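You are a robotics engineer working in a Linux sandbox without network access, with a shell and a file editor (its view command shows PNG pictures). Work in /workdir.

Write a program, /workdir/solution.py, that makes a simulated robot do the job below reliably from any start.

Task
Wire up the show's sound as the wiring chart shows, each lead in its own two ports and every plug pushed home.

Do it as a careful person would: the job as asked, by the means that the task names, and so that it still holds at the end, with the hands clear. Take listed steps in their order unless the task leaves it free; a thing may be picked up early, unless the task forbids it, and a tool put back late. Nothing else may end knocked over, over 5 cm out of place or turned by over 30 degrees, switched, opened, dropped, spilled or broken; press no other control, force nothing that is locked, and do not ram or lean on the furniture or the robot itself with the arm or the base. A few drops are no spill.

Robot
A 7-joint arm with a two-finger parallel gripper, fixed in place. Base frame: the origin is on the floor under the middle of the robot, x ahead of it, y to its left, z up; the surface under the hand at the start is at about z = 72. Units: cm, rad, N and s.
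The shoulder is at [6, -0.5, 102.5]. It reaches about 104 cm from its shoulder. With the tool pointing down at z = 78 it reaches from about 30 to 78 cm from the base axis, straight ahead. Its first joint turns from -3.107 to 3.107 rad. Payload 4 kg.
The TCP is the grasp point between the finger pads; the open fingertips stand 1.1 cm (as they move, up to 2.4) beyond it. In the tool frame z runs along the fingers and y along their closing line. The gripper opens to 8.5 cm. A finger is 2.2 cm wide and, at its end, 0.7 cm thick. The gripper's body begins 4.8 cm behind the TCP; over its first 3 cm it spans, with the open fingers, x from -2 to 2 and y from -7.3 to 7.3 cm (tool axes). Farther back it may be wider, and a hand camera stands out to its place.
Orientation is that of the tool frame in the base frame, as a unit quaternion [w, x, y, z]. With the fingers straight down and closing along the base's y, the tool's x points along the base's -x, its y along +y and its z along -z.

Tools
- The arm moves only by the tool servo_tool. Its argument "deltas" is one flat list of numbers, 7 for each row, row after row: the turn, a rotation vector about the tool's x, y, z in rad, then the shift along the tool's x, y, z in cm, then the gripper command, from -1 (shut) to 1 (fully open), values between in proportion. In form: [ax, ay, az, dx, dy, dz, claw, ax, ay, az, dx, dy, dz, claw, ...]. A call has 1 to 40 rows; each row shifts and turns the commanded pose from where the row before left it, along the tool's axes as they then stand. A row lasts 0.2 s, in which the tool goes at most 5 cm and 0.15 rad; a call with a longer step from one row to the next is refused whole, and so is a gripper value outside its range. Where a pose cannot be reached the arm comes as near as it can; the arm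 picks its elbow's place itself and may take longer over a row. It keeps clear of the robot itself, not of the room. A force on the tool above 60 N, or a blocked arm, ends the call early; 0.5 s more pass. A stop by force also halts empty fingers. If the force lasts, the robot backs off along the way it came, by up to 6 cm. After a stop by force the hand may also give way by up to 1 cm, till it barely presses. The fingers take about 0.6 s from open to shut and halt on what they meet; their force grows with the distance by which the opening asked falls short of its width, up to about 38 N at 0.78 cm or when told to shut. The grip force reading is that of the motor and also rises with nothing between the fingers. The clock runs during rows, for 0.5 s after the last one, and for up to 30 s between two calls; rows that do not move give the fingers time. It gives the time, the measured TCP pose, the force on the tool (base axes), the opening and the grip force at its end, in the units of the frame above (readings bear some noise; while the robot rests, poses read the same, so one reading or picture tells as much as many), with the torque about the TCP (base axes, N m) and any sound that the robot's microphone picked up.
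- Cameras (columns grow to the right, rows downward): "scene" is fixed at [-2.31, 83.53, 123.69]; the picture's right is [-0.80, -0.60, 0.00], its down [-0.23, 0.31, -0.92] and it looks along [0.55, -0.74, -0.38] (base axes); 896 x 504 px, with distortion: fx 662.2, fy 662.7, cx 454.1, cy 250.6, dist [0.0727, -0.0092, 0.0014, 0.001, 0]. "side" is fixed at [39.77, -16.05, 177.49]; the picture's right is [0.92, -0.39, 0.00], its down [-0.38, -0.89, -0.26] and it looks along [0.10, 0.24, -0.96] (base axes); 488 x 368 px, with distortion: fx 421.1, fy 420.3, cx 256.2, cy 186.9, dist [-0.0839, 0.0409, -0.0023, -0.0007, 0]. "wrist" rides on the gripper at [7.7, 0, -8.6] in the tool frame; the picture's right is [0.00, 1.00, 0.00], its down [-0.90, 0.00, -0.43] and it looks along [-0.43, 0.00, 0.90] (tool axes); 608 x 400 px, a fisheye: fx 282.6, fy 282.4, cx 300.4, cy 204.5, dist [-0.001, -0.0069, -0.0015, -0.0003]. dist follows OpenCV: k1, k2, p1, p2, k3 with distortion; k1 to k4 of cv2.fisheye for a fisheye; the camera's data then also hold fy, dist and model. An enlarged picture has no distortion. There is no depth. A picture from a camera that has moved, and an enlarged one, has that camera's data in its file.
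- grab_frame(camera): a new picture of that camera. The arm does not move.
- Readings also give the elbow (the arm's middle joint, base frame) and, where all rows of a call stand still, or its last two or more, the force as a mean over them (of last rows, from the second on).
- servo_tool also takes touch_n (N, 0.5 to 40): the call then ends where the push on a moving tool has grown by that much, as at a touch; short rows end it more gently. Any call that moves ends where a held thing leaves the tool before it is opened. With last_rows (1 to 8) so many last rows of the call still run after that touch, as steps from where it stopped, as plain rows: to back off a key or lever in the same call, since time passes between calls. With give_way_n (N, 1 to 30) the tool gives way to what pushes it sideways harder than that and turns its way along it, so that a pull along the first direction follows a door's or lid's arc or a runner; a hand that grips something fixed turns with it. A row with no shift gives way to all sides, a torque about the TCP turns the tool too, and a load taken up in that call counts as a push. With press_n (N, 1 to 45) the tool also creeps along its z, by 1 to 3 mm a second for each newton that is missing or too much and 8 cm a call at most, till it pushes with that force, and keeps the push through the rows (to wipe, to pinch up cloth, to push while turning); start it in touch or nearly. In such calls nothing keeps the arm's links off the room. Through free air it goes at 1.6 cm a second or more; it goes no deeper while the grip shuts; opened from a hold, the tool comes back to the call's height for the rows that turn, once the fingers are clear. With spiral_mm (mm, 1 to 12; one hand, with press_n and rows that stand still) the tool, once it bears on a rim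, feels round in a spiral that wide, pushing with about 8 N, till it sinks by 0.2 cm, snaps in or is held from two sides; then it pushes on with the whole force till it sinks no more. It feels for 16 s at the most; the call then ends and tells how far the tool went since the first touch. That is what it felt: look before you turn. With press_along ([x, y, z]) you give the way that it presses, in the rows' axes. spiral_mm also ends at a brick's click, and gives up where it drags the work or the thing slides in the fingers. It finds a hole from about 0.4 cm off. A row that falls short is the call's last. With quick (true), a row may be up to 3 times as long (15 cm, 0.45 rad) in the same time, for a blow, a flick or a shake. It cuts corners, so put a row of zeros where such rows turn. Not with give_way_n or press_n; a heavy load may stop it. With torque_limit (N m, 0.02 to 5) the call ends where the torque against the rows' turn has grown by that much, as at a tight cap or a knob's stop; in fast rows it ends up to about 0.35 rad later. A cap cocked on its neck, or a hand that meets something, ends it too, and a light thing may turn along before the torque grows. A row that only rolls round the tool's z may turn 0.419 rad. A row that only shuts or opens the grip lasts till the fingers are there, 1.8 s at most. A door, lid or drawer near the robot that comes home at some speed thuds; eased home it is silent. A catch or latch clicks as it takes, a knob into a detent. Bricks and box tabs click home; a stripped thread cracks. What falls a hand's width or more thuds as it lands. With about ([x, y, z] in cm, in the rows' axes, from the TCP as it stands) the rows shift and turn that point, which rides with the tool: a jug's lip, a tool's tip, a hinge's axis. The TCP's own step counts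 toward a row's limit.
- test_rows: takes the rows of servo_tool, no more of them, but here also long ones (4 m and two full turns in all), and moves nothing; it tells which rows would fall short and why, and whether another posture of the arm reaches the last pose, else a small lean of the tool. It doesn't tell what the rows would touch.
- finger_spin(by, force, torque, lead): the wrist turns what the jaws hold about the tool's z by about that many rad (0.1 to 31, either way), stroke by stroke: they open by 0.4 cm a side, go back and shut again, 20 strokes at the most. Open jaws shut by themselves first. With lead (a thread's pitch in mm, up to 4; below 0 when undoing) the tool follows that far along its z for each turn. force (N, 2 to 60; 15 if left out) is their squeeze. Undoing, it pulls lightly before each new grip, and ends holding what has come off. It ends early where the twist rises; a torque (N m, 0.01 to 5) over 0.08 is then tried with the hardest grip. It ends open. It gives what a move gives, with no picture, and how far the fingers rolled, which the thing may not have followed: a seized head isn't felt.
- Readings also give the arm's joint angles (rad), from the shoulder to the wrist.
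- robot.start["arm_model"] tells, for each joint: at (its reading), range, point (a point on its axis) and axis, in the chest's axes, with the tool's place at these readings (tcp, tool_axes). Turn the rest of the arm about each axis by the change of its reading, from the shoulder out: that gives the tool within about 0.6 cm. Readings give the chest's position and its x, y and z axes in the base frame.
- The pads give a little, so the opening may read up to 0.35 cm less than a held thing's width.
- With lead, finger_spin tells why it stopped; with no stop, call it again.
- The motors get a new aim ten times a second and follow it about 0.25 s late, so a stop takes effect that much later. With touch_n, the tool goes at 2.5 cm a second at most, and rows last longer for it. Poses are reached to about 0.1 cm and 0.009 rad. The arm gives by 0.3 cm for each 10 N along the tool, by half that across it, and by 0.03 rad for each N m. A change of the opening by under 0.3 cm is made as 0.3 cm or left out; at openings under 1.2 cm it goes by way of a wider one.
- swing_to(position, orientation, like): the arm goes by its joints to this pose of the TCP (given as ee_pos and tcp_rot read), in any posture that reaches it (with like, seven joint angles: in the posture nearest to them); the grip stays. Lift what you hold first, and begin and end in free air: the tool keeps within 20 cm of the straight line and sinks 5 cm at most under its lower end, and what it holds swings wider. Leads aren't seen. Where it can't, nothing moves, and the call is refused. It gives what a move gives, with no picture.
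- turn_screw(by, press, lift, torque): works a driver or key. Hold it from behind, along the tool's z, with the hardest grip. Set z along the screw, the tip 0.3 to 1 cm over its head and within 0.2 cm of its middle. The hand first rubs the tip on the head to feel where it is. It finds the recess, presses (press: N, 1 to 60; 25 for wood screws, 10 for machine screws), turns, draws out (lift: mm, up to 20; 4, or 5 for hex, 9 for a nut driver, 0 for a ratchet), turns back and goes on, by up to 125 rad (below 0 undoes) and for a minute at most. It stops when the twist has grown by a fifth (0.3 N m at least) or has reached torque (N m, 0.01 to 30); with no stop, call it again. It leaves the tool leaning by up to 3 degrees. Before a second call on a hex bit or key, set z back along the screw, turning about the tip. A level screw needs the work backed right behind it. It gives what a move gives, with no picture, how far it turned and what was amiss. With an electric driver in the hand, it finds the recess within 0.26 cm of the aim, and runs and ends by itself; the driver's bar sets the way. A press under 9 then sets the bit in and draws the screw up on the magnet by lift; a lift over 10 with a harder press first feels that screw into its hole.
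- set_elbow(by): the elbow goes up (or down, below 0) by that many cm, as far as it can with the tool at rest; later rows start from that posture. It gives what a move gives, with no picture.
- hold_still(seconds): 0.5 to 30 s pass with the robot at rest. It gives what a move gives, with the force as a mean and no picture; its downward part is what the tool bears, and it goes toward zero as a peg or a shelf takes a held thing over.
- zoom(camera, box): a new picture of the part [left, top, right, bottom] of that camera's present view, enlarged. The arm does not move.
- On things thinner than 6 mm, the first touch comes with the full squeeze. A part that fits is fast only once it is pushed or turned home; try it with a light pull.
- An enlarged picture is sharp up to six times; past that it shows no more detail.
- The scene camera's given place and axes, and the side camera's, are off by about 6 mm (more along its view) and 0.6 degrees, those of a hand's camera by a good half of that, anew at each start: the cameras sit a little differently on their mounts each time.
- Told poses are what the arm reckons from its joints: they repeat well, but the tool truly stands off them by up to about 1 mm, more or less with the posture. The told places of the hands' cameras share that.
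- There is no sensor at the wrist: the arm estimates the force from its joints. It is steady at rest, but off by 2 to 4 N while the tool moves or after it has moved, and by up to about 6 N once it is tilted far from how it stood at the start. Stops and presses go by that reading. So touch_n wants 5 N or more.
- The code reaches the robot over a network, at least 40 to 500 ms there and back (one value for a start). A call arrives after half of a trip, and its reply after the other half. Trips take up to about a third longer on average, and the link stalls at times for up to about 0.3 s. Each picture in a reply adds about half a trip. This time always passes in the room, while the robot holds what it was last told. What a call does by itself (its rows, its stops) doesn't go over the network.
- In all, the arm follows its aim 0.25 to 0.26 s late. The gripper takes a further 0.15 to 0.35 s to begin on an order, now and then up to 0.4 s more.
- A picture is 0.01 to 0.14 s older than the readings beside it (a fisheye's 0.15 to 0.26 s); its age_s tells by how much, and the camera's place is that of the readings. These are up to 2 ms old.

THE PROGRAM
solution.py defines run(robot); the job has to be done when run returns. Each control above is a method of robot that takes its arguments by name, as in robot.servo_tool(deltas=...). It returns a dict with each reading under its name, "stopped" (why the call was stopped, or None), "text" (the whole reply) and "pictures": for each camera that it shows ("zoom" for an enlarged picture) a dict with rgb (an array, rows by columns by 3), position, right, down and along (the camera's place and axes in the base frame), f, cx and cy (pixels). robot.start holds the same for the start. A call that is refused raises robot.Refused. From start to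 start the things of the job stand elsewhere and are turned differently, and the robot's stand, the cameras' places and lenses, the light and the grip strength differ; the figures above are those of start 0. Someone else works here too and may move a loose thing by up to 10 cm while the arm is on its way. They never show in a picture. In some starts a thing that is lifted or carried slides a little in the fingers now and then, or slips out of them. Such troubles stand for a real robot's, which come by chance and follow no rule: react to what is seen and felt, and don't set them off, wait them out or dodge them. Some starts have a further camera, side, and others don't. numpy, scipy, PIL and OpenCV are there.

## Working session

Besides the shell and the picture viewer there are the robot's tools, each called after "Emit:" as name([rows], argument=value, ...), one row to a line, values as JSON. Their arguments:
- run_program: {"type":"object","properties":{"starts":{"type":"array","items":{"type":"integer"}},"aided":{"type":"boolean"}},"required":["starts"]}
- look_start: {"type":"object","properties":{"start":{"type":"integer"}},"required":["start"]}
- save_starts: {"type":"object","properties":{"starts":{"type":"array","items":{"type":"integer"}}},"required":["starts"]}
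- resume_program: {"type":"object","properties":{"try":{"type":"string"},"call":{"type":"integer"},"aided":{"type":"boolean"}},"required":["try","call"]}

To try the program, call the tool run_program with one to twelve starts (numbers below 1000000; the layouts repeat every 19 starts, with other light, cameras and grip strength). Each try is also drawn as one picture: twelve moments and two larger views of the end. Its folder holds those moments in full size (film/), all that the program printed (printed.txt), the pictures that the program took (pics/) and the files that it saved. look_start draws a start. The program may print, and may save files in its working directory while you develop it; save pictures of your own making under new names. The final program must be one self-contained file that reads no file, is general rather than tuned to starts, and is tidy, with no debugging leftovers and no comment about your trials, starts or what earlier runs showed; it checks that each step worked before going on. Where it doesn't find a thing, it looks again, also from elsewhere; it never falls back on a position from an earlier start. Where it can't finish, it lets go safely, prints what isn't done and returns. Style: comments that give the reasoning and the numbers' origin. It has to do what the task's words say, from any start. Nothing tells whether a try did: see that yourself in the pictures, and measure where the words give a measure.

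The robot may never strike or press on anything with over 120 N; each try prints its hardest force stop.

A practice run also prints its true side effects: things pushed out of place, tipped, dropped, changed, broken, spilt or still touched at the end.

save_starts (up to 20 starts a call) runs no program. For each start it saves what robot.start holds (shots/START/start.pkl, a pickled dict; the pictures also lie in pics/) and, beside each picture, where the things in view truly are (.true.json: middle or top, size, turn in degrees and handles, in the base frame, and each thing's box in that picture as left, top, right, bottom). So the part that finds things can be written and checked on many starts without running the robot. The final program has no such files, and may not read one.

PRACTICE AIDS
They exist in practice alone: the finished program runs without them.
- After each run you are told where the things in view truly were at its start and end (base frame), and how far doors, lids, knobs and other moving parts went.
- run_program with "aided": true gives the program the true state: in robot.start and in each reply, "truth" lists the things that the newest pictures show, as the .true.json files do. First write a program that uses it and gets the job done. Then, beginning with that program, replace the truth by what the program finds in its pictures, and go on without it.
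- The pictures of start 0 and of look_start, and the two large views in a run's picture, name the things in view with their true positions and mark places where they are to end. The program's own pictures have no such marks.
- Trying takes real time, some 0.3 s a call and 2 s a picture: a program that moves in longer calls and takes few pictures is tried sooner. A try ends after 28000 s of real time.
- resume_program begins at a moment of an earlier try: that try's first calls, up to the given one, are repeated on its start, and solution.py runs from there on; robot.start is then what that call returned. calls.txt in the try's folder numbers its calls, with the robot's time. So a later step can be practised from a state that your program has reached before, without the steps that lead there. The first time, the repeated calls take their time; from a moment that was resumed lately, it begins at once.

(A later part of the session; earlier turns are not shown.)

```bash
cd /workdir; cat dev/src/b_survey.py dev/src/c_chart.py
```

```text
# -------------------------------------------------------------------- finding the ports

def guess_rows(views):
    """Rough frames for the row of boxes from wide pictures, the likeliest first.

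    Seen from above, the row is a dark bar, 78 cm long, beside a brighter strip of table
    with thin coloured lines on it.
    """
    ticks = np.arange(-100, 100, 0.5)
    x, y = np.meshgrid(ticks + 20, ticks, indexing="ij")
    shades, coloured = [], []
    for view in views:
        rgb, seen = view.sample(np.dstack([x, y, np.full_like(x, PORT_Z)]))
        shades.append((np.log(rgb.mean(2) + 8) * seen, seen))
        rgb, seen = view.sample(np.dstack([x, y, np.full_like(x, 0.3)]))
        tint = (rgb + 10) / (rgb + 10).mean(2, keepdims=True)
        around = cv2.medianBlur(np.clip(tint * 80, 0, 255).astype(np.uint8), 11) / 80
        thin = (np.linalg.norm(tint - around, axis=2) > 0.25) & seen
        coloured.append(cv2.dilate(thin.astype(np.uint8), np.ones((3, 3))))
    leads = np.sum(coloured, 0) >= 2        # on the table top, two views agree

    def strip(image, depth, length, ahead):
        return np.roll(cv2.blur(image, (2 * length, 2 * depth)), -2 * ahead, 0)

    guesses = []
    for yaw in rad(np.arange(-180, 180, 3)):
        turn = cv2.getRotationMatrix2D((200, 200), -np.degrees(yaw), 1)

        def turned(image):
            return cv2.warpAffine(image.astype(np.float32), turn, (400, 400))

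        contrast = 0
        for shade, seen in shades:
            shade, seen = turned(shade), turned(seen)
            bar, table = strip(seen, 6, 78, 3), strip(seen, 10, 78, -9)
            step = strip(shade, 10, 78, -9) / (table + 1e-3) - strip(shade, 6, 78, 3) / (bar + 1e-3)
            contrast = contrast + np.minimum(bar, table) * np.clip(step, -1, 0.9)
        score = np.maximum(contrast, 0) * np.maximum(strip(turned(leads), 24, 76, -13), 0)
        i, j = np.unravel_index(score.argmax(), score.shape)
        column, row = cv2.invertAffineTransform(turn) @ [j, i, 1]
        # The boxes' shadow makes the bar begin about 3 cm early.
        front = np.array([row / 2 - 80, column / 2 - 100, 0]) + 3 * heading(yaw)
        guesses.append((score[i, j], Frame(front[0], front[1], yaw)))
    frames = []
    for _, frame in sorted(guesses, key=lambda guess: -guess[0]):
        faces_robot = frame.from_base(np.zeros(3))[0] < -30
        if faces_robot and all(abs(wrap(frame.yaw - other.yaw)) > 0.35 for other in frames):
            frames.append(frame)
    return frames[:4]


def ellipse_points(ellipse, scale):
    """48 points round an OpenCV ellipse that is enlarged by scale (one value or 48)."""
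    centre, (a, b), angle = ellipse
    t = np.linspace(0, 2 * np.pi, 48, endpoint=False)
    z = (a * np.cos(t) + 1j * b * np.sin(t)) / 2 * scale * np.exp(1j * rad(angle))
    return np.stack([z.real, z.imag], -1) + centre


def find_rings(view):
    """Outlines (48 pixels each) of evenly bright rings with a dark middle on a dark ground."""
    grey = cv2.GaussianBlur(view.rgb.min(2).astype(np.float32), (0, 0), 0.8)

    def shades(ellipse, scales):
        px = np.stack([ellipse_points(ellipse, s) for s in scales])
        return ndimage.map_coordinates(grey, [px[..., 1], px[..., 0]], order=1, mode="nearest")

    rings = []
    for level in 16 * 1.17 ** np.arange(16):    # the light varies, so try many levels
        contours, _ = cv2.findContours((grey > level).astype(np.uint8), cv2.RETR_LIST,
                                       cv2.CHAIN_APPROX_NONE)
        for contour in contours:
            if not 30 < len(contour) < 900:
                continue
            ellipse = cv2.fitEllipse(contour)
            centre, (a, b), _ = ellipse
            if not (a > 6 and b < 5 * a and abs(cv2.contourArea(contour) / (np.pi * a * b / 4) - 1) < 0.04):
                continue
            if any(np.linalg.norm(ring.mean(0) - centre) < b / 2 for ring in rings):
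                continue
            band = shades(ellipse, (0.68, 0.8))
            bright, ground = np.median(band), np.median(shades(ellipse, [1.25]))
            if (bright < 1.3 * ground or shades(ellipse, [0.08]).mean() > 0.75 * bright
                    or band.std() > 0.25 * (bright - ground)):
                continue
            # The outline is where the shade falls most steeply on the way out.
            scales = np.linspace(0.7, 1.3, 25)
            fall = np.maximum(-np.diff(shades(ellipse, scales), axis=0), 0) ** 2
            edge = ((scales[1:] + scales[:-1]) / 2) @ fall / (fall.sum(0) + 1e-9)
            rings.append(ellipse_points(cv2.fitEllipse(ellipse_points(ellipse, edge).astype(np.float32)), 1))
    return rings


class Survey:
    """Gathers the rings seen from several places and works out the ports from them."""

    def __init__(self, arm):
        self.arm = arm
        self.sightings = []     # (picture, pixel of a ring's middle)
        self.pattern = np.array(list(PORT_PATTERN.values()))

    def add(self, view):
        for ring in find_rings(view):
            # A port's ring has the right size if it is taken to be at the ports' height;
            # the letters O on the boxes are smaller.
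            middle = view.on_plane(ring.mean(0), 2, PORT_Z)
            rays = view.rays(ring)
            radius = np.linalg.norm(rays - rays.mean(0), axis=1).max() * np.linalg.norm(middle - view.position)
            if abs(radius / RING_R - 1) < 0.15:
                self.sightings.append((view.picture, ring.mean(0)))

    def places(self):
        frame, mount = self.arm.frame, self.arm.mount
        return np.array([View(picture, frame, mount).on_plane(px, 2, PORT_Z)
                         for picture, px in self.sightings]).reshape(-1, 3)

    def match(self):
        """Lay the pattern of ports on the rings, and move the arm's frame onto it."""
        places = self.places() @ [1, 1j, 0]
        best = (0, None)
        for a, b in itertools.combinations(places, 2):
            for p, q in itertools.combinations(self.pattern, 2):
                if p - q < 8 or abs(abs(a - b) - (p - q)) > 0.8:
                    continue
                left, right = (a, b) if a.imag > b.imag else (b, a)
                along = (left - right) / abs(a - b)
                miss = np.abs(places[:, None] - (left + (self.pattern - p) * along))
                score = np.maximum(1 - (miss.min(0) / 1.5) ** 2, 0).sum()
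                if score > best[0]:
                    best = (score, miss)
        if best[0] < 4.5:       # three evenly spaced ports occur twice in the row
            return False
        near = best[1].min(1) < 1.5
        along, origin = np.polyfit(self.pattern[best[1].argmin(1)[near]], places[near], 1)
        x, y, _ = self.arm.frame.to_base([origin.real, origin.imag, 0])
        self.arm.use_frame(Frame(x, y, self.arm.frame.yaw + np.angle(along / 1j)))
        return True

    def named(self):
        """The sightings that lie on a port, with that port's number."""
        miss = np.abs((self.places() @ [1, 1j, 0])[:, None] - 1j * self.pattern)
        return [(*seen, m.argmin()) for seen, m in zip(self.sightings, miss) if m.min() < 1.5]

    def adjust(self):
        """Fit the camera's mount, the row and each port to all sightings together."""
        arm, named = self.arm, self.named()
        views = [View(picture, arm.frame) for picture, _, _ in named]
        axes = np.array([view.axes for view in views])
        places = np.array([view.position for view in views])
        rays = np.array([view.rays(px) @ view.axes for view, (_, px, _) in zip(views, named)])
        number = [n for _, _, n in named]

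        def ports(v):
            return np.column_stack([v[6] + v[7] * v[9:], v[9:], np.full(12, v[8])])

        def misses(v):
            true_rays = np.einsum("nij,nj->ni", axes, Rotation.from_rotvec(v[:3]).apply(rays))
            return np.cross(true_rays, ports(v)[number] - places - axes @ v[3:6])

        def residuals(v):
            # Each term is divided by its spread: 1 mm for the arm, and the task's
            # 0.35 degrees and 3.5 mm for the mount.
            return np.r_[misses(v).ravel() / 0.1, v[:3] / rad(0.35), v[3:6] / 0.35,
                         (v[8] - PORT_Z) / 0.05, (v[9:] - self.pattern) / 1.0]

        fit = optimize.least_squares(residuals, np.r_[np.zeros(8), PORT_Z, self.pattern],
                                     loss="soft_l1", f_scale=1.5).x
        found = arm.frame.to_base(ports(fit))
        x, y, _ = arm.frame.to_base([fit[6], 0, 0])
        arm.mount = fit[:6]
        arm.use_frame(Frame(x, y, arm.frame.yaw - np.arctan(fit[7])))
        self.miss = np.linalg.norm(misses(fit), axis=1)
        return dict(zip(PORT_PATTERN, arm.frame.from_base(found)))


def viewing_pose(arm, points, eye, yaw=0.0, tilt=rad(10)):
    """A pose that puts the hand camera near eye and shows the points, clear of the fingers.

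    yaw and tilt are wishes.
    """
    wishes = grid((0, -4, 4, 8), (0, -6, 6, -14, 14), (0, 3, 7), rad(np.arange(-165, 166, 15)),
                  rad([-15, 0, 10, 20]), rad([-30, -15, 0, 15, 30]))
    poses = wishes + np.r_[eye, yaw, 0, 0]
    poses[:, :3] -= tool_axes(poses) @ arm.camera_in_tool()[0]
    px = arm.pixels_from(poses, np.asarray(points, float))
    # The fingers begin at row 232 of the picture; its corners are dark.
    outside = np.maximum(np.abs(px - [304, 118]) - [220, 112], 0).sum(-1).max(-1)
    strain = arm.strain(poses)
    cost = (outside / 10 + np.linalg.norm(wishes[:, :3], axis=1) / 6 + 4 * strain + 100 * (strain > 0.8)
            + np.abs(wishes[:, 3]) + 2 * np.abs(poses[:, 4] - tilt) + 2 * np.abs(poses[:, 5]))
    return arm.unwound(poses[cost.argmin()])


def go_high(arm, pose):
    """Go to a pose well above the boxes, and arrive with the elbow up."""
    if not (arm.can(pose) and arm.move(pose, rest=STILL) and arm.is_plain()):
        arm.swing(pose)
        arm.move(pose, rest=STILL)


def front_patch(y, half_width):
    """The corners of a piece of the box fronts, from the table to above the ports."""
    return grid([0], (y - half_width, y + half_width), (0, 8))


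def find_ports(arm):
    """Find the row of boxes, set the arm's frame on it and give each port's place."""
    views = [View(arm.robot.start["pictures"][name], arm.frame) for name in ("scene", "wrist")]
    # Should no guess be right, look all round at the arm's middle reach.
    all_round = [Frame(*(55 * heading(yaw))[:2], yaw) for yaw in rad([0, -45, 45, -90, 90])]
    for frame in guess_rows(views) + all_round:
        arm.use_frame(frame)
        survey = Survey(arm)
        for y in (0, -12, 12):
            # High enough to clear the chart, whose top is 32 cm over the table.
            patch = grid((-6, 6), (y - 16, y + 16), [PORT_Z])
            go_high(arm, viewing_pose(arm, patch, (-24, y, 40), arm.azimuth(np.array([-24, y, 0])) + 1.5))
            survey.add(arm.look(patch))
            if survey.match():
                break
        else:
            continue
        break
    else:
        raise Trouble("the row of ports was not found")

    # Three passes with the hand turned and tilted differently part the mount's errors
    # from the ports' places.  The eye sees the fronts at about 45 degrees.
    stations = [25, 0, -25]
    for twist, tilt in ((rad(100), 0), (0, rad(20)), (rad(-100), 0)):
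        for y in stations:
            patch, eye = front_patch(y, 14), np.array([-20, 0.9 * y, 32])
            go_high(arm, viewing_pose(arm, patch, eye, arm.azimuth(eye) + twist, tilt))
            survey.add(arm.look(patch))
        stations.reverse()
    survey.match()
    survey.adjust()
    arm.survey = survey
    return survey.adjust()


# -------------------------------------------------------------------- reading the chart

# Hues in degrees, once the ground is made grey; white has none.
HUES = {"red": 0, "orange": 25, "yellow": 49, "green": 125, "blue": 218}
COLOURS = [*HUES, "white"]


def colour_layers(rgb, ground):
    """For each colour of lead but white, how much each pixel looks like it, from 0 to 1."""
    hue, saturation, value = cv2.split(cv2.cvtColor((rgb + 4) / (ground + 4), cv2.COLOR_RGB2HSV))
    nearest = np.abs(wrap(rad(hue[..., None] - list(HUES.values())))).argmin(-1)
    # The green is a dull one: its saturation is 0.45, that of the others 0.7.
    vivid = np.clip((saturation - np.where(nearest == 3, 0.17, 0.25)) / 0.2, 0, 1) * (value > 0.25)
    return {colour: (vivid * (nearest == i)).astype(np.float32) for i, colour in enumerate(HUES)}


def on_board(px):
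    """Points on a plane that leans behind the mixer about as the chart does, 1 mm a pixel.

    As long as the camera stands still, it doesn't matter that the chart is off this plane.
    """
    z = 40 - px[..., 1] / 10
    return np.stack([13 + 0.3 * z, 35 - px[..., 0] / 10, z], -1)


def find_rows(view):
    """Ways to see the chart: its rows' colours from the top, and a homography.

    Each row is a coloured bar between two labels.  The homography takes (along, row), where
    the bars run from along = 0 to 1, to the pixels of on_board.
    """
    rgb, _ = view.sample(on_board(np.dstack(np.meshgrid(np.arange(700), np.arange(420)))))
    paper = np.median(rgb[150:300, 280:420], axis=(0, 1))
    bars = {}
    for colour, layer in colour_layers(cv2.GaussianBlur(rgb, (0, 0), 0.8), paper).items():
        labels, _ = ndimage.label(layer > 0.3)
        found = []
        for i, box in enumerate(ndimage.find_objects(labels), 1):
            y, x = np.nonzero(labels[box] == i) + np.array([[box[0].start], [box[1].start]])
            length = 12 ** 0.5 * x.std()        # the spread of an evenly filled bar
            if 70 < length < 190 and 4 < len(x) / length < 18:
                line = np.polyfit(x, y, 1)
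                ends = x.mean() + np.array([-0.5, 0.5]) * length
                if abs(line[0]) < 0.5 and (y - np.polyval(line, x)).std() < 6:
                    found.append((abs(x.mean() - 350), np.column_stack([ends, np.polyval(line, ends)])))
        if not found:
            return []
        bars[colour] = min(found, key=lambda bar: bar[0])[1]
    order = sorted(bars, key=lambda colour: bars[colour][:, 1].mean())
    ends = np.concatenate([bars[colour] for colour in order])
    # The white bar doesn't stand out.  Its row is the one that leaves the rows evenly spaced.
    layouts = []
    for white in range(6):
        ideal = grid([row for row in range(6) if row != white], (0, 1))[:, ::-1].copy()
        homography, _ = cv2.findHomography(ideal, ends)
        if homography is not None and np.abs(cv2.perspectiveTransform(ideal[None], homography) - ends).max() < 4:
            layouts.append((order[:white] + ["white"] + order[white:], homography))
    return layouts


def ink_columns(ink):
    """A line of text, cut to its ink and brought to 160 columns of 16 blurred values."""
    y, x = np.nonzero(ink > 0.5)
    line = cv2.resize(ink[y.min():y.max() + 1, x.min():x.max() + 1].astype(np.float32), (160, 16),
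                      interpolation=cv2.INTER_AREA)
    return cv2.GaussianBlur(line, (0, 0), 0.8).T


def lettered(name):
    """A port's name in bold letters like the chart's, as ink_columns gives it."""
    image = Image.new("L", (500, 80))
    pen, font = ImageDraw.Draw(image), ImageFont.load_default(60)
    pen.text((5, 70), name.replace(" ", "  "), 255, font, anchor="ls", stroke_width=1)
    if name.endswith("1"):      # on the chart it has a foot
        right = image.getbbox()[2]
        pen.rectangle((right - 18, 65, right + 9, 70), 255)
    return ink_columns(np.array(image) / 255)


def read_label(grey):
    """The port's name that is most like the text in this picture of a label, or None."""
    paper = cv2.morphologyEx(grey, cv2.MORPH_CLOSE, np.ones((21, 21))) + 1
    ink = 1 - grey / paper
    ink = np.clip(2 * ink / np.percentile(ink, 95) - 0.6, 0, 1)
    labels, _ = ndimage.label(ink > 0.3)
    ink[np.isin(labels, labels[[0, -1]]) | (labels == 0)] = 0       # the label's frame
    if (ink > 0.5).sum() < 100:
        return None
    # The letters differ in width from ours, so the columns are matched elastically.
    unlike = ((ink_columns(ink)[:, None, None] - [lettered(name) for name in PORT_PATTERN]) ** 2).mean(-1)
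    total = np.where(np.arange(160) < 2, unlike[0], np.inf)
    for step in unlike[1:]:
        before = np.pad(total, ((0, 0), (2, 0)), constant_values=np.inf)
        total = step + np.minimum(before[:, 1:-1], np.minimum(before[:, 2:], before[:, :-2]) + 0.05)
    global U;U=total[:, -2:].min(1) / 160
    return list(PORT_PATTERN)[total[:, -2:].min(1).argmin()]


def read_row(arm, row, homography):
    """The names to the left and right of a bar, each read in an enlarged picture of its own."""
    names = []
    for middle in (-0.445, 1.445):      # the labels' measures, in bar lengths and rows
        spots = np.meshgrid(middle + np.linspace(-0.43, 0.43, 310), row + np.linspace(-0.47, 0.15, 62))
        points = on_board(cv2.perspectiveTransform(np.dstack(spots), homography))
        view = arm.look(points[::61, ::309].reshape(-1, 3))
        names.append(read_label(view.sample(points)[0].mean(2)))
    return tuple(names)


def read_chart(arm):
    """The two ports of each lead.  A reading counts if it names every port."""
    board = np.r_[grid([12], (-28, 22), [0]), grid([24], (-32, 24), [32])]
    for eye in ((-22, -4, 48), (-20, -18, 52), (-20, 12, 52), (-12, -4, 56), (-28, -4, 44)):
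        go_high(arm, viewing_pose(arm, board, eye, rad(-110), 0))
        for colours, homography in find_rows(arm.look(board)):
            wiring = {colour: read_row(arm, row, homography) for row, colour in enumerate(colours)}
            if set(itertools.chain(*wiring.values())) == set(PORT_PATTERN):
                return wiring
    raise Trouble("the wiring chart could not be read")
```

```bash
cd /workdir; cat dev/src/d_leads.py
```

```text
# -------------------------------------------------------------------- finding the leads

class Plug:
    """A plug on the table: the middle of its barrel and the heading of its pin."""

    def __init__(self, colour, size, middle, yaw, score):
        self.colour, self.size, self.middle, self.yaw, self.score = colour, size, middle, yaw, score

    def at(self, ahead):
        return self.middle + np.multiply.outer(ahead, heading(self.yaw))


def table_layers(rgb, seen):
    """The colour layers of a picture of the table, with layers for white and black."""
    table = np.median(rgb[seen], axis=0)
    layers = colour_layers(rgb, table)
    # White and black are told against the table near by, which has glare and shadows.
    grey = rgb.mean(2)
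    coarse = cv2.resize(grey, None, fx=0.25, fy=0.25, interpolation=cv2.INTER_AREA)
    ground = cv2.resize(ndimage.percentile_filter(coarse, 60, size=15), grey.shape[::-1]) + 1.0
    neutral = rgb / table * table.mean()
    room = np.maximum(np.minimum(1.75 * ground, 245) - ground, 20)      # glare leaves less
    layers["white"] = np.clip((neutral.min(2) - ground) / room * 3 - 1, 0, 1) * (sum(layers.values()) < 0.3)
    layers["black"] = np.clip((0.7 - neutral.max(2) / ground) / 0.2, 0, 1)
    return layers


class TopView:
    """The table as seen from straight above, and what lies on it.

    It is pieced together from tiles: a view, and the two corners of the part that it shows.
    """

    CELL = 0.07
    LEVEL = 0.6     # the height of the plugs' axes: there the picture is true to place

    def __init__(self, tiles, sizes, plugged):
        corners = np.array([corner for _, *pair in tiles for corner in pair])
        self.low, high = corners.min(0), corners.max(0)
        x, y = np.meshgrid(*[np.arange(a, b, self.CELL) for a, b in zip(self.low, high)], indexing="ij")
        self.points = np.dstack([x, y, np.full_like(x, self.LEVEL)])
        self.layers = {colour: np.zeros(x.shape, np.float32) for colour in (*COLOURS, "black")}
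        slant = np.full(x.shape, np.inf)
        for view, (_, right), (_, left) in tiles:
            part = np.s_[:, slice(*np.searchsorted(y[0], (right, left)))]
            rgb, seen = view.sample(self.points[part])
            # Plugs that are in their ports hang in front of the table in the picture.
            hidden = np.zeros(x.shape, np.uint8)
            for port in plugged:
                outline = view.project(port + grid((0, -BARREL - SLEEVE), (-0.9, 0.9), (-0.7, 0.7)))
                outline = self.cells(view.on_plane(outline, 2, self.LEVEL))[:, ::-1]
                cv2.fillConvexPoly(hidden, cv2.convexHull(outline.astype(np.int32)), 1)
            offset = np.where(seen & (hidden[part] == 0), np.abs(y[part] - (left + right) / 2), np.inf)
            better = offset < slant[part]
            slant[part][better] = offset[better]
            for colour, layer in table_layers(cv2.GaussianBlur(rgb, (0, 0), 0.7), seen).items():
                self.layers[colour][part][better] = layer[better]
        self.seen = np.isfinite(slant)
        self.dark = self.layers.pop("black")
        self.filled = np.minimum(sum(self.layers.values()), 1)
        self.plugs = [plug for colour, size in sizes.items() for plug in self.find_plugs(colour, size)]

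    def cells(self, points):
        return (points[..., :2] - self.low) / self.CELL

    def read(self, layer, points):
        return ndimage.map_coordinates(layer, np.moveaxis(self.cells(points), -1, 0), order=1, output=float)

    def find_plugs(self, colour, size):
        """Plugs of one colour, the clearest first: a barrel, the black sleeve, then the cord."""
        own = self.layers[colour]
        # Another lead may lie over a plug, so its colour doesn't count against one.
        other = self.filled - own - (self.layers["white"] if colour != "white" else 0)
        other = np.maximum(other, 0)
        barrel = 2 * np.maximum(cv2.morphologyEx(own, cv2.MORPH_CLOSE, np.ones((4, 4))), 0.6 * other) - 1
        sleeve = 2 * np.maximum(self.dark, 0.35 * other) - 1
        # Only a barrel, not a cord, fills most of a square of 1 cm.
        square = (round(1 / self.CELL),) * 2
        likely = (cv2.blur(barrel, square) > 0.25) & (cv2.blur(own, square) > 0.25)
        starts = self.points[::3, ::3][likely[::3, ::3]]

        def score(places, r=size[0]):
            def mean(layer, ahead, aside):
                spots = (places[:, :2] @ [1, 1j])[:, None] + np.exp(1j * places[:, 2:]) * (grid(ahead, aside) @ [1, 1j])
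                return self.read(layer, flat(spots)).mean(1)

            along, aside = np.linspace(-1.25, 1.25, 7), (0.13 - r, -0.25, 0, 0.25, r - 0.13)
            body = (mean(barrel, along, aside) + np.minimum(3 * mean(own, along, aside) - 1, 0)
                    - 0.4 * mean(own, along[1:-1], (-r - 0.12, r + 0.12))
                    - 0.3 * mean(own, (-1.6, 1.6), (-0.42, 0.42)))
            tail = 0.75 * mean(sleeve, (-1.75, -1.95, -2.15), (-0.14, 0, 0.14)) + 0.25 * mean(barrel, (-2.7, -2.95), [0])
            return body * (0.6 + 0.4 * tail)

        plugs = []
        places = np.array([(x, y, yaw) for x, y, _ in starts for yaw in rad(np.arange(0, 360, 12))]).reshape(-1, 3)
        scores = score(places)
        while len(scores) and scores.max() > 0.15:
            best = places[scores.argmax()]
            for reach in (0.16, 0.08, 0.04):
                near = best + grid(*[(-1, -0.5, 0, 0.5, 1)] * 3) * [reach, reach, reach * 0.8]
                fits = score(near)
                best = near[fits > fits.max() - 0.003].mean(0)
            plug = Plug(colour, size, np.r_[best[:2], size[0]], best[2], fits.max())
            if plug.score > 0.52 and -STRIP < plug.middle[0] < -0.55:
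                plugs.append(plug)
            gap = np.linalg.norm(places[:, None, :2] - plug.at(np.linspace(-1.2, 1.2, 7))[:, :2], axis=2)
            scores[gap.min(1) < 2 * size[0] - 0.3] = 0
        return sorted(plugs, key=lambda plug: -plug.score)

    def trace(self, plug):
        """The cord from a plug on, as far as it can be followed: a point every 0.5 cm."""
        own = self.layers[plug.colour]
        # Going on under another lead costs little, over the bare table much.
        gain = cv2.GaussianBlur(1.5 * own + 0.45 * (self.filled - own), (0, 0), 0.15 / self.CELL) - 0.5
        paths = np.array([[plug.at(-BARREL / 2 - SLEEVE) @ [1, 1j, 0]]])
        yaws, totals = np.array([plug.yaw + np.pi]), np.zeros(1)
        turns = rad(np.arange(-24, 25, 4))      # a cord bends no tighter than 1.2 cm
        best = (0, paths[0])
        for _ in range(int(2 * CORD_LENGTH)):
            yaws = (yaws[:, None] + turns).ravel()
            ends = np.repeat(paths[:, -1], len(turns)) + 0.5 * np.exp(1j * yaws)
            gains = np.where(self.read(self.seen, flat(ends)) > 0.5, self.read(gain, flat(ends)), -0.5)
            totals = (totals[:, None] - 2 * turns ** 2).ravel() + gains
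            keep = np.argsort(-totals)[:150]
            paths = np.column_stack([paths[keep // len(turns)], ends[keep]])
            yaws, totals = yaws[keep], totals[keep]
            if totals[0] > best[0]:
                best = (totals[0], paths[0])
            elif totals[0] < best[0] - 1.5:
                break
        return flat(best[1], CORD_R)

    def draw(self, layer, points, width, value):
        """Set layer to value along a line through the points."""
        cells = np.round(16 * self.cells(points)[:, ::-1]).astype(np.int32)
        cv2.polylines(layer, [cells], False, value, max(1, round(width / self.CELL)), shift=4)

    def heights(self, target=None):
        """How high the leads lie at each cell, without the target plug."""
        own = self.layers[target.colour].copy() if target else 0
        rest = self.filled - own
        if target:
            self.draw(own, target.at(np.array([-1.6, 1.2])), 2 * target.size[0] + 0.6, 0)
            pin = target.at(np.array([1.4, 1.4 + target.size[2]]))
            self.draw(own, pin, 1.1, 0)
            if target.colour != "white":    # a bare pin glints like the white lead
                glint = self.layers["white"].copy()
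                self.draw(glint, pin, 1.1, 0)
                rest = rest - self.layers["white"] + glint
        heights = ((own + rest > 0.5) * 2 * CORD_R).astype(np.float32)
        for plug in self.plugs:
            if plug is not target:
                r, pin_r, pin = plug.size
                self.draw(heights, plug.at(np.array([-2.2, 1.4 + pin - pin_r])), max(2 * pin_r, 0.5), r + 0.35)
                self.draw(heights, plug.at(np.array([-1.1, 1.1])), 2 * r, 2 * r)
        return heights
```

```bash
cd /workdir; cat dev/src/e_plan.py
```

```text
# ------------------------------------------------------------------------ planning grasps

PAD = 1.1           # half the width of a finger
FINGER = 0.75       # its thickness at the tip


def hand_outline(opening):
    """Points on the hand's outside, from the fingertips, in tool axes.

    The measures were taken from side views of the gripper.
    """
    w = opening / 2
    back = np.r_[0, 0.5, 1.2:11.5:0.7]
    side = np.interp(back, (0, 0.5, 3.3, 4, 8.7, 10, 11.5),
                     (w + FINGER, w + 1.35, w + 1.5, w + 3.05, 6.3, 6.4, 4.5))
    depth = np.interp(back, (3.3, 4), (PAD, 1.4))
    parts = [np.column_stack([i * depth, j * side, -back]) for i in (-1, 1) for j in (-1, 1)]
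    parts.append(grid((-1.95, 1.95), (-w - 2, w + 2), -np.arange(3.9, 11.5, 0.9)))     # inner links
    parts += [flat(3.75 * np.exp(1j * rad(np.arange(0, 360, 30))), z) for z in (-11.4, -13, -15, -19, -26)]
    parts.append(grid((-5.5, -3.3), (-1.5, 1.5), (-10.2, -12, -13.7)))                 # box at the back
    parts += [grid([x], (-1.3, 1.3), [z]) for x, z in ((6.5, -11.5), (7.7, -11), (8.9, -10.4), (10, -12.8))]
    parts.append(grid((4, 7.8), (-4.5, 0, 4.5), (-15.4, -18.4)))                       # wrist module
    return np.concatenate(parts)


def placed(poses, points):
    """Points given in tool axes from the fingertips, for each pose: poses by points by 3."""
    return poses[..., None, :3] + points @ np.swapaxes(tool_axes(poses), -1, -2)


class Desk:
    """The ports, the plugs that are in them, and all that the hand has to keep clear of."""

    def __init__(self, ports):
        self.ports = ports
        self.plugged = {}       # port's name: colour of the lead in it

    def obstacles(self):
        """Boxes as (low corner, high corner); sizes as measured in enlarged pictures."""
        y = {name: port[1] for name, port in self.ports.items()}
        left, speaker = y["HOST OUT"], y["SPEAKER IN"]
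        boxes = [
            ((0, speaker - 4.6, -9), (10, left + 3.1, 8.4)),                        # all the fronts
            ((1.5, y["RECORDER B"] - 3.5, 0), (10, y["MIXER IN 1"] + 2.5, 10)),     # knobs and keys
            ((3.9, y["STOVE OUT"] - 3.1, 0), (7, left + 3.1, 12.5)),                # aerials
            ((0, speaker - 4.6, 0), (9, speaker + 4.6, 14.4)),
            ((11, speaker, 0), (50, left, 34)),                                     # the chart
            ((-30, left + 16, -9), (30, 200, 200)),                                 # a stand by the table
            ((-40, -200, 0), (50, speaker - 19, 15)),                               # ornaments
        ]
        boxes += [(self.ports[name] - (BARREL + SLEEVE, 0.7, 0.7), self.ports[name] + (0, 0.7, 0.7))
                  for name in self.plugged]
        return np.array(boxes, np.float32)

    def clearance(self, poses, opening):
        """The least distance from the hand to an obstacle; below 0 they overlap."""
        points = placed(poses, hand_outline(opening)).astype(np.float32)
        first, last = points.reshape(-1, 3).min(0), points.reshape(-1, 3).max(0)
        least = np.full(poses.shape[:-1], 5.0)
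        for low, high in self.obstacles():
            if (first < high + 5).all() and (last > low - 5).all():
                out = np.maximum(low - points, points - high)
                distance = np.linalg.norm(np.maximum(out, 0), axis=-1) + np.minimum(out.max(-1), 0)
                least = np.minimum(least, distance.min(-1))
        return least


class Hold:
    """Where a plug sits in the hand: the middle of its barrel's front, from the fingertips
    in tool axes, and the hand's tilt at which the plug is level.  The pads see to the rest."""

    def __init__(self, front, tilt):
        self.front, self.tilt = np.array([front[0], 0, front[2]]), tilt

    def at(self, ahead):
        return self.front + np.multiply.outer(ahead, [np.cos(self.tilt), 0, np.sin(self.tilt)])

    def pose(self, front, roll):
        """The hand's pose that has the barrel's front there, pointing into the boxes."""
        pose = np.array([0, 0, 0, 0, self.tilt, roll])
        return shifted(pose, front - tool_axes(pose) @ self.front)


class Grasp:
    """A pose for the fingers to come down in, and their opening on the way.

    kind is "barrel", "rake" or "cord"; behind is how far behind the barrel's middle it is.
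    """

    def __init__(self, kind, plug, pose, opening, cost, behind):
        self.kind, self.plug, self.pose = kind, plug, pose
        self.opening, self.cost, self.behind = opening, cost, behind

    def above(self, height):
        """On the way in: straight above, but for the hand's roll."""
        yaw, _, roll = self.pose[3:]
        return shifted(self.pose, height * (np.array([0, 0, 1]) - np.tan(roll) * heading(yaw + np.pi / 2)))

    def hold(self):
        return Hold((self.plug.at(BARREL / 2) - self.pose[:3]) @ tool_axes(self.pose), self.pose[4])


def across(points, yaws, tilts, rolls, floor, opening):
    """Poses that straddle a round thing, at points on its axis, with the lowest corner of
    the fingers at the height floor; and how long a line the pads then touch on it."""
    lowest = PAD * np.abs(np.sin(tilts)) * np.cos(rolls) + (opening / 2 + FINGER) * np.abs(np.sin(rolls))
    past = (points[:, 2] - floor - lowest) / np.cos(rolls)
    tips = points + (past * np.sin(rolls))[:, None] * heading(yaws + np.pi / 2)
    tips[:, 2] = floor + lowest
    touch = PAD + np.clip(past / np.maximum(np.abs(np.tan(tilts)), 0.1), -PAD, PAD)
    return np.column_stack([tips, yaws, tilts, rolls]), touch


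class Planner:
    """Chooses grasps.  Costs are in arbitrary units: 0 is ideal, 2 is doubtful."""

    def __init__(self, arm, desk):
        self.arm, self.desk = arm, desk
        self.failed = []        # grasps that did not work

    def crushing(self, top, heights, poses, opening, width):
        """A cost for leads under the fingers, on their way down and in to that width.

        It is the mean depth to which the fingers would press into them, 1.5 for 0.1 mm.
        """
        sweep = np.linspace(width / 2, opening / 2 + FINGER + 0.1, 9)
        along = np.linspace(-PAD - 0.1, PAD + 0.1, 9)
        knuckle = opening / 2 + np.array([1.05, 1.35])
        points = placed(poses, np.concatenate([grid(along, np.r_[-sweep, sweep], [0]),
                                               grid(along[2:-2], np.r_[-knuckle, knuckle], [-0.5])]))
        return 150 * np.maximum(top.read(heights, points) - np.maximum(points[..., 2], 0.05), 0).mean(1)

    def cheapest(self, kind, plug, poses, opening, cost, behind, margin=0.2):
        """A dozen or more of the cheapest poses that the arm reaches and that clear the boxes."""
        poses = self.arm.unwound(poses)
        strain = self.arm.strain(poses)
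        cost = cost + strain ** 2
        for grasp in self.failed:
            if grasp.kind == kind:
                cost = cost + np.maximum(1.5 - np.linalg.norm(poses[:, :2] - grasp.pose[:2], axis=1) / 2, 0)
        order = np.array([i for i in np.argsort(cost) if strain[i] < 1 and cost[i] < 15], int)
        grasps = []
        for part in np.array_split(order, len(order) // 300 + 1):
            if len(grasps) >= 12 or not len(part):
                break
            clear = self.desk.clearance(poses[part], opening)
            grasps += [Grasp(kind, plug, poses[i], opening, cost[i] + max(0, margin + 0.5 - c), behind[i])
                       for i, c in zip(part, clear) if c > margin]
        return grasps

    def port_roll(self, hold, port):
        """The roll about the plug's axis that is easiest on the arm at this port, or None."""
        rolls = rad(np.arange(-45, 46, 5))
        poses = np.array([[hold.pose(port - (back, 0, 0), roll) for back in (0, 4.5)] for roll in rolls])
        strain = self.arm.strain(poses.reshape(-1, 6)).reshape(-1, 2).max(1)
        clear = self.desk.clearance(poses[:, 0], 2.2)
        cost = 3 * strain ** 2 + np.abs(rolls) + 100 * ((strain > 1) | (clear < 0.15))
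        return rolls[cost.argmin()] if cost.min() < 100 else None

    def for_plugging(self, top, plug, port):
        """The best grasp across the barrel from which the plug can go into the port, or None.

        The camera is on the pin's side, where it sees the pin.  The fingers point some 14
        degrees ahead, which lifts the camera over the boxes and keeps the links off their
        fronts, and take the barrel's rear two thirds.
        """
        heights, r = top.heights(plug), plug.size[0]
        behind, turn, tilt, roll = grid((0.45, 0.7, 0.25), rad([0, -7, 7]), rad([10, 14, 18]),
                                        rad(np.arange(-12, 13, 3))).T
        grasps = []
        for gap in (0.5, 0.3):
            opening = 2 * (r + gap)
            poses, touch = across(plug.at(-behind), plug.yaw + turn, tilt, roll, 0.03, opening)
            cost = (self.crushing(top, heights, poses, opening, 2 * r) + 3 * np.abs(turn) + 3 * np.abs(roll)
                    + 3 * np.abs(tilt - rad(14)) + np.abs(behind - 0.45) + 2 * (0.5 - gap) + 20 * (touch < 1.15))
            grasps += self.cheapest("barrel", plug, poses, opening, cost, behind)
        grasps.sort(key=lambda grasp: grasp.cost)
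        return next((grasp for grasp in grasps[:40] if self.port_roll(grasp.hold(), port) is not None), None)

    def rakes(self, top, plug):
        """Ways to hook a plug that lies along the foot of a box, too near for a grasp.

        The hand leans away from the box, one finger on the table and the other behind the
        barrel.  Beyond 28 degrees that finger would pass over the barrel.
        """
        r = plug.size[0]
        if plug.middle[0] < -5 or abs(np.cos(plug.yaw)) > 0.75:
            return []
        side, lean, tilt, turn, behind, out = grid((-1, 1), rad(np.arange(10, 29, 3)), rad([0, 5]), rad([0, -10, 10]),
                                                   (0, 0.6, -0.6), (0, 0.12, 0.24)).T
        yaws = plug.yaw + (1 - side) * np.pi / 2 + turn
        opening = 2 * r + 0.25
        poses, _ = across(plug.at(-behind), yaws, tilt, -lean * np.sign(np.sin(yaws)), -0.05, opening)
        poses[:, 0] -= out
        cost = (0.5 * self.crushing(top, top.heights(plug), poses, opening, opening) + 2 * lean + 2 * tilt
                + 3 * np.abs(turn) + 0.5 * np.abs(behind) + 3 * out)
        return self.cheapest("rake", plug, poses, opening, cost, behind, margin=0.0)

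    def cord_pinches(self, top, plug):
        """Ways to pinch a plug's cord on the table; the nearer the plug, the better it follows."""
        cord = top.trace(plug)
        if len(cord) < 6:
            return []
        i, side, tilt, roll = grid(range(2, len(cord) - 2), (-1, 1), rad([0, 7, -7]), rad([0, -5, 5])).T
        i = i.astype(int)
        yaws = np.angle((cord[i - 2] - cord[i + 2]) @ [1, 1j, 0] * side)
        poses, _ = across(cord[i], yaws, tilt, roll, -0.05, 1.5)
        behind = BARREL / 2 + SLEEVE + 0.5 * i
        own = top.read(top.layers[plug.colour], cord[i[:, None] + np.arange(-2, 3)]).mean(1)
        cost = (0.8 + self.crushing(top, top.heights(), poses, 1.5, 1.0) + 6 * (1 - own) + 0.1 * behind
                + 3 * np.abs(tilt) + 6 * np.abs(roll))
        return self.cheapest("cord", plug, poses, 1.5, cost, behind)

    def for_shifting(self, top, plug):
        """The best grasp by which to get a plug into the open, or None."""
        grasps = self.rakes(top, plug) + self.cord_pinches(top, plug)
        return min(grasps, key=lambda grasp: grasp.cost, default=None)

    def open_place(self, top, grasp, ahead, anchor):
        """Where the hand should put a lead down so that its plug lies free: a pose.

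        The plug is taken to end ahead cm from the fingers (x + iy, as the hand stands in
        the grasp).  anchor is the port that holds the lead's other end, or None.
        """
        moves = grid(np.arange(-15, 16, 1.5), np.arange(-15, 16, 1.5), rad(np.arange(-100, 101, 20)))
        poses = grasp.pose * [1, 1, 1, 1, 0, 0] + moves @ np.eye(6)[[0, 1, 3]]
        poses[:, 2] = 1.0
        pointing = ahead / abs(ahead) * np.exp(1j * moves[:, 2])
        middles = poses[:, :2] @ [1, 1j] + abs(ahead) * pointing
        heights = top.heights(grasp.plug)
        top.draw(heights, top.trace(grasp.plug)[:int(2 * grasp.behind) + 4], 0.9, 0)
        room = cv2.distanceTransform(((heights == 0) & top.seen).astype(np.uint8), cv2.DIST_L2, 3) * top.CELL
        # A later grasp needs 2.3 cm beside the barrel, and a little more for a miss.
        cost = 0.06 * np.linalg.norm(moves[:, :2], axis=1) + 0.5 * np.abs(moves[:, 2])
        for along, wanted in ((-1.4, 3.2), (0.5, 3.2), (3.0, 1.5)):
            cost += np.maximum(wanted - top.read(room, flat(middles + along * pointing)), 0)
        later = np.column_stack([flat(middles), np.angle(pointing), np.outer(np.ones(len(moves)), (rad(14), 0))])
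        cost += 2 * self.arm.strain(later) ** 2 + 2 * self.arm.strain(poses) ** 2
        cost += np.maximum(middles.real + 8, 0) + np.maximum(6 - STRIP - middles.real, 0)
        cost += 5 * np.maximum(3 - STRIP - poses[:, 0], 0)
        cost += 50 * (np.abs(self.arm.unwound(poses)[:, 3] - poses[:, 3]) > 1)
        if anchor is not None:
            cost += np.maximum(np.linalg.norm(poses[:, :3] - anchor, axis=1) + grasp.behind + 8 - CORD_LENGTH, 0)
        best = np.argsort(cost)[:200]
        return poses[best[np.argmin(cost[best] + 50 * (self.desk.clearance(poses[best], 2.0) < 1))]]
```

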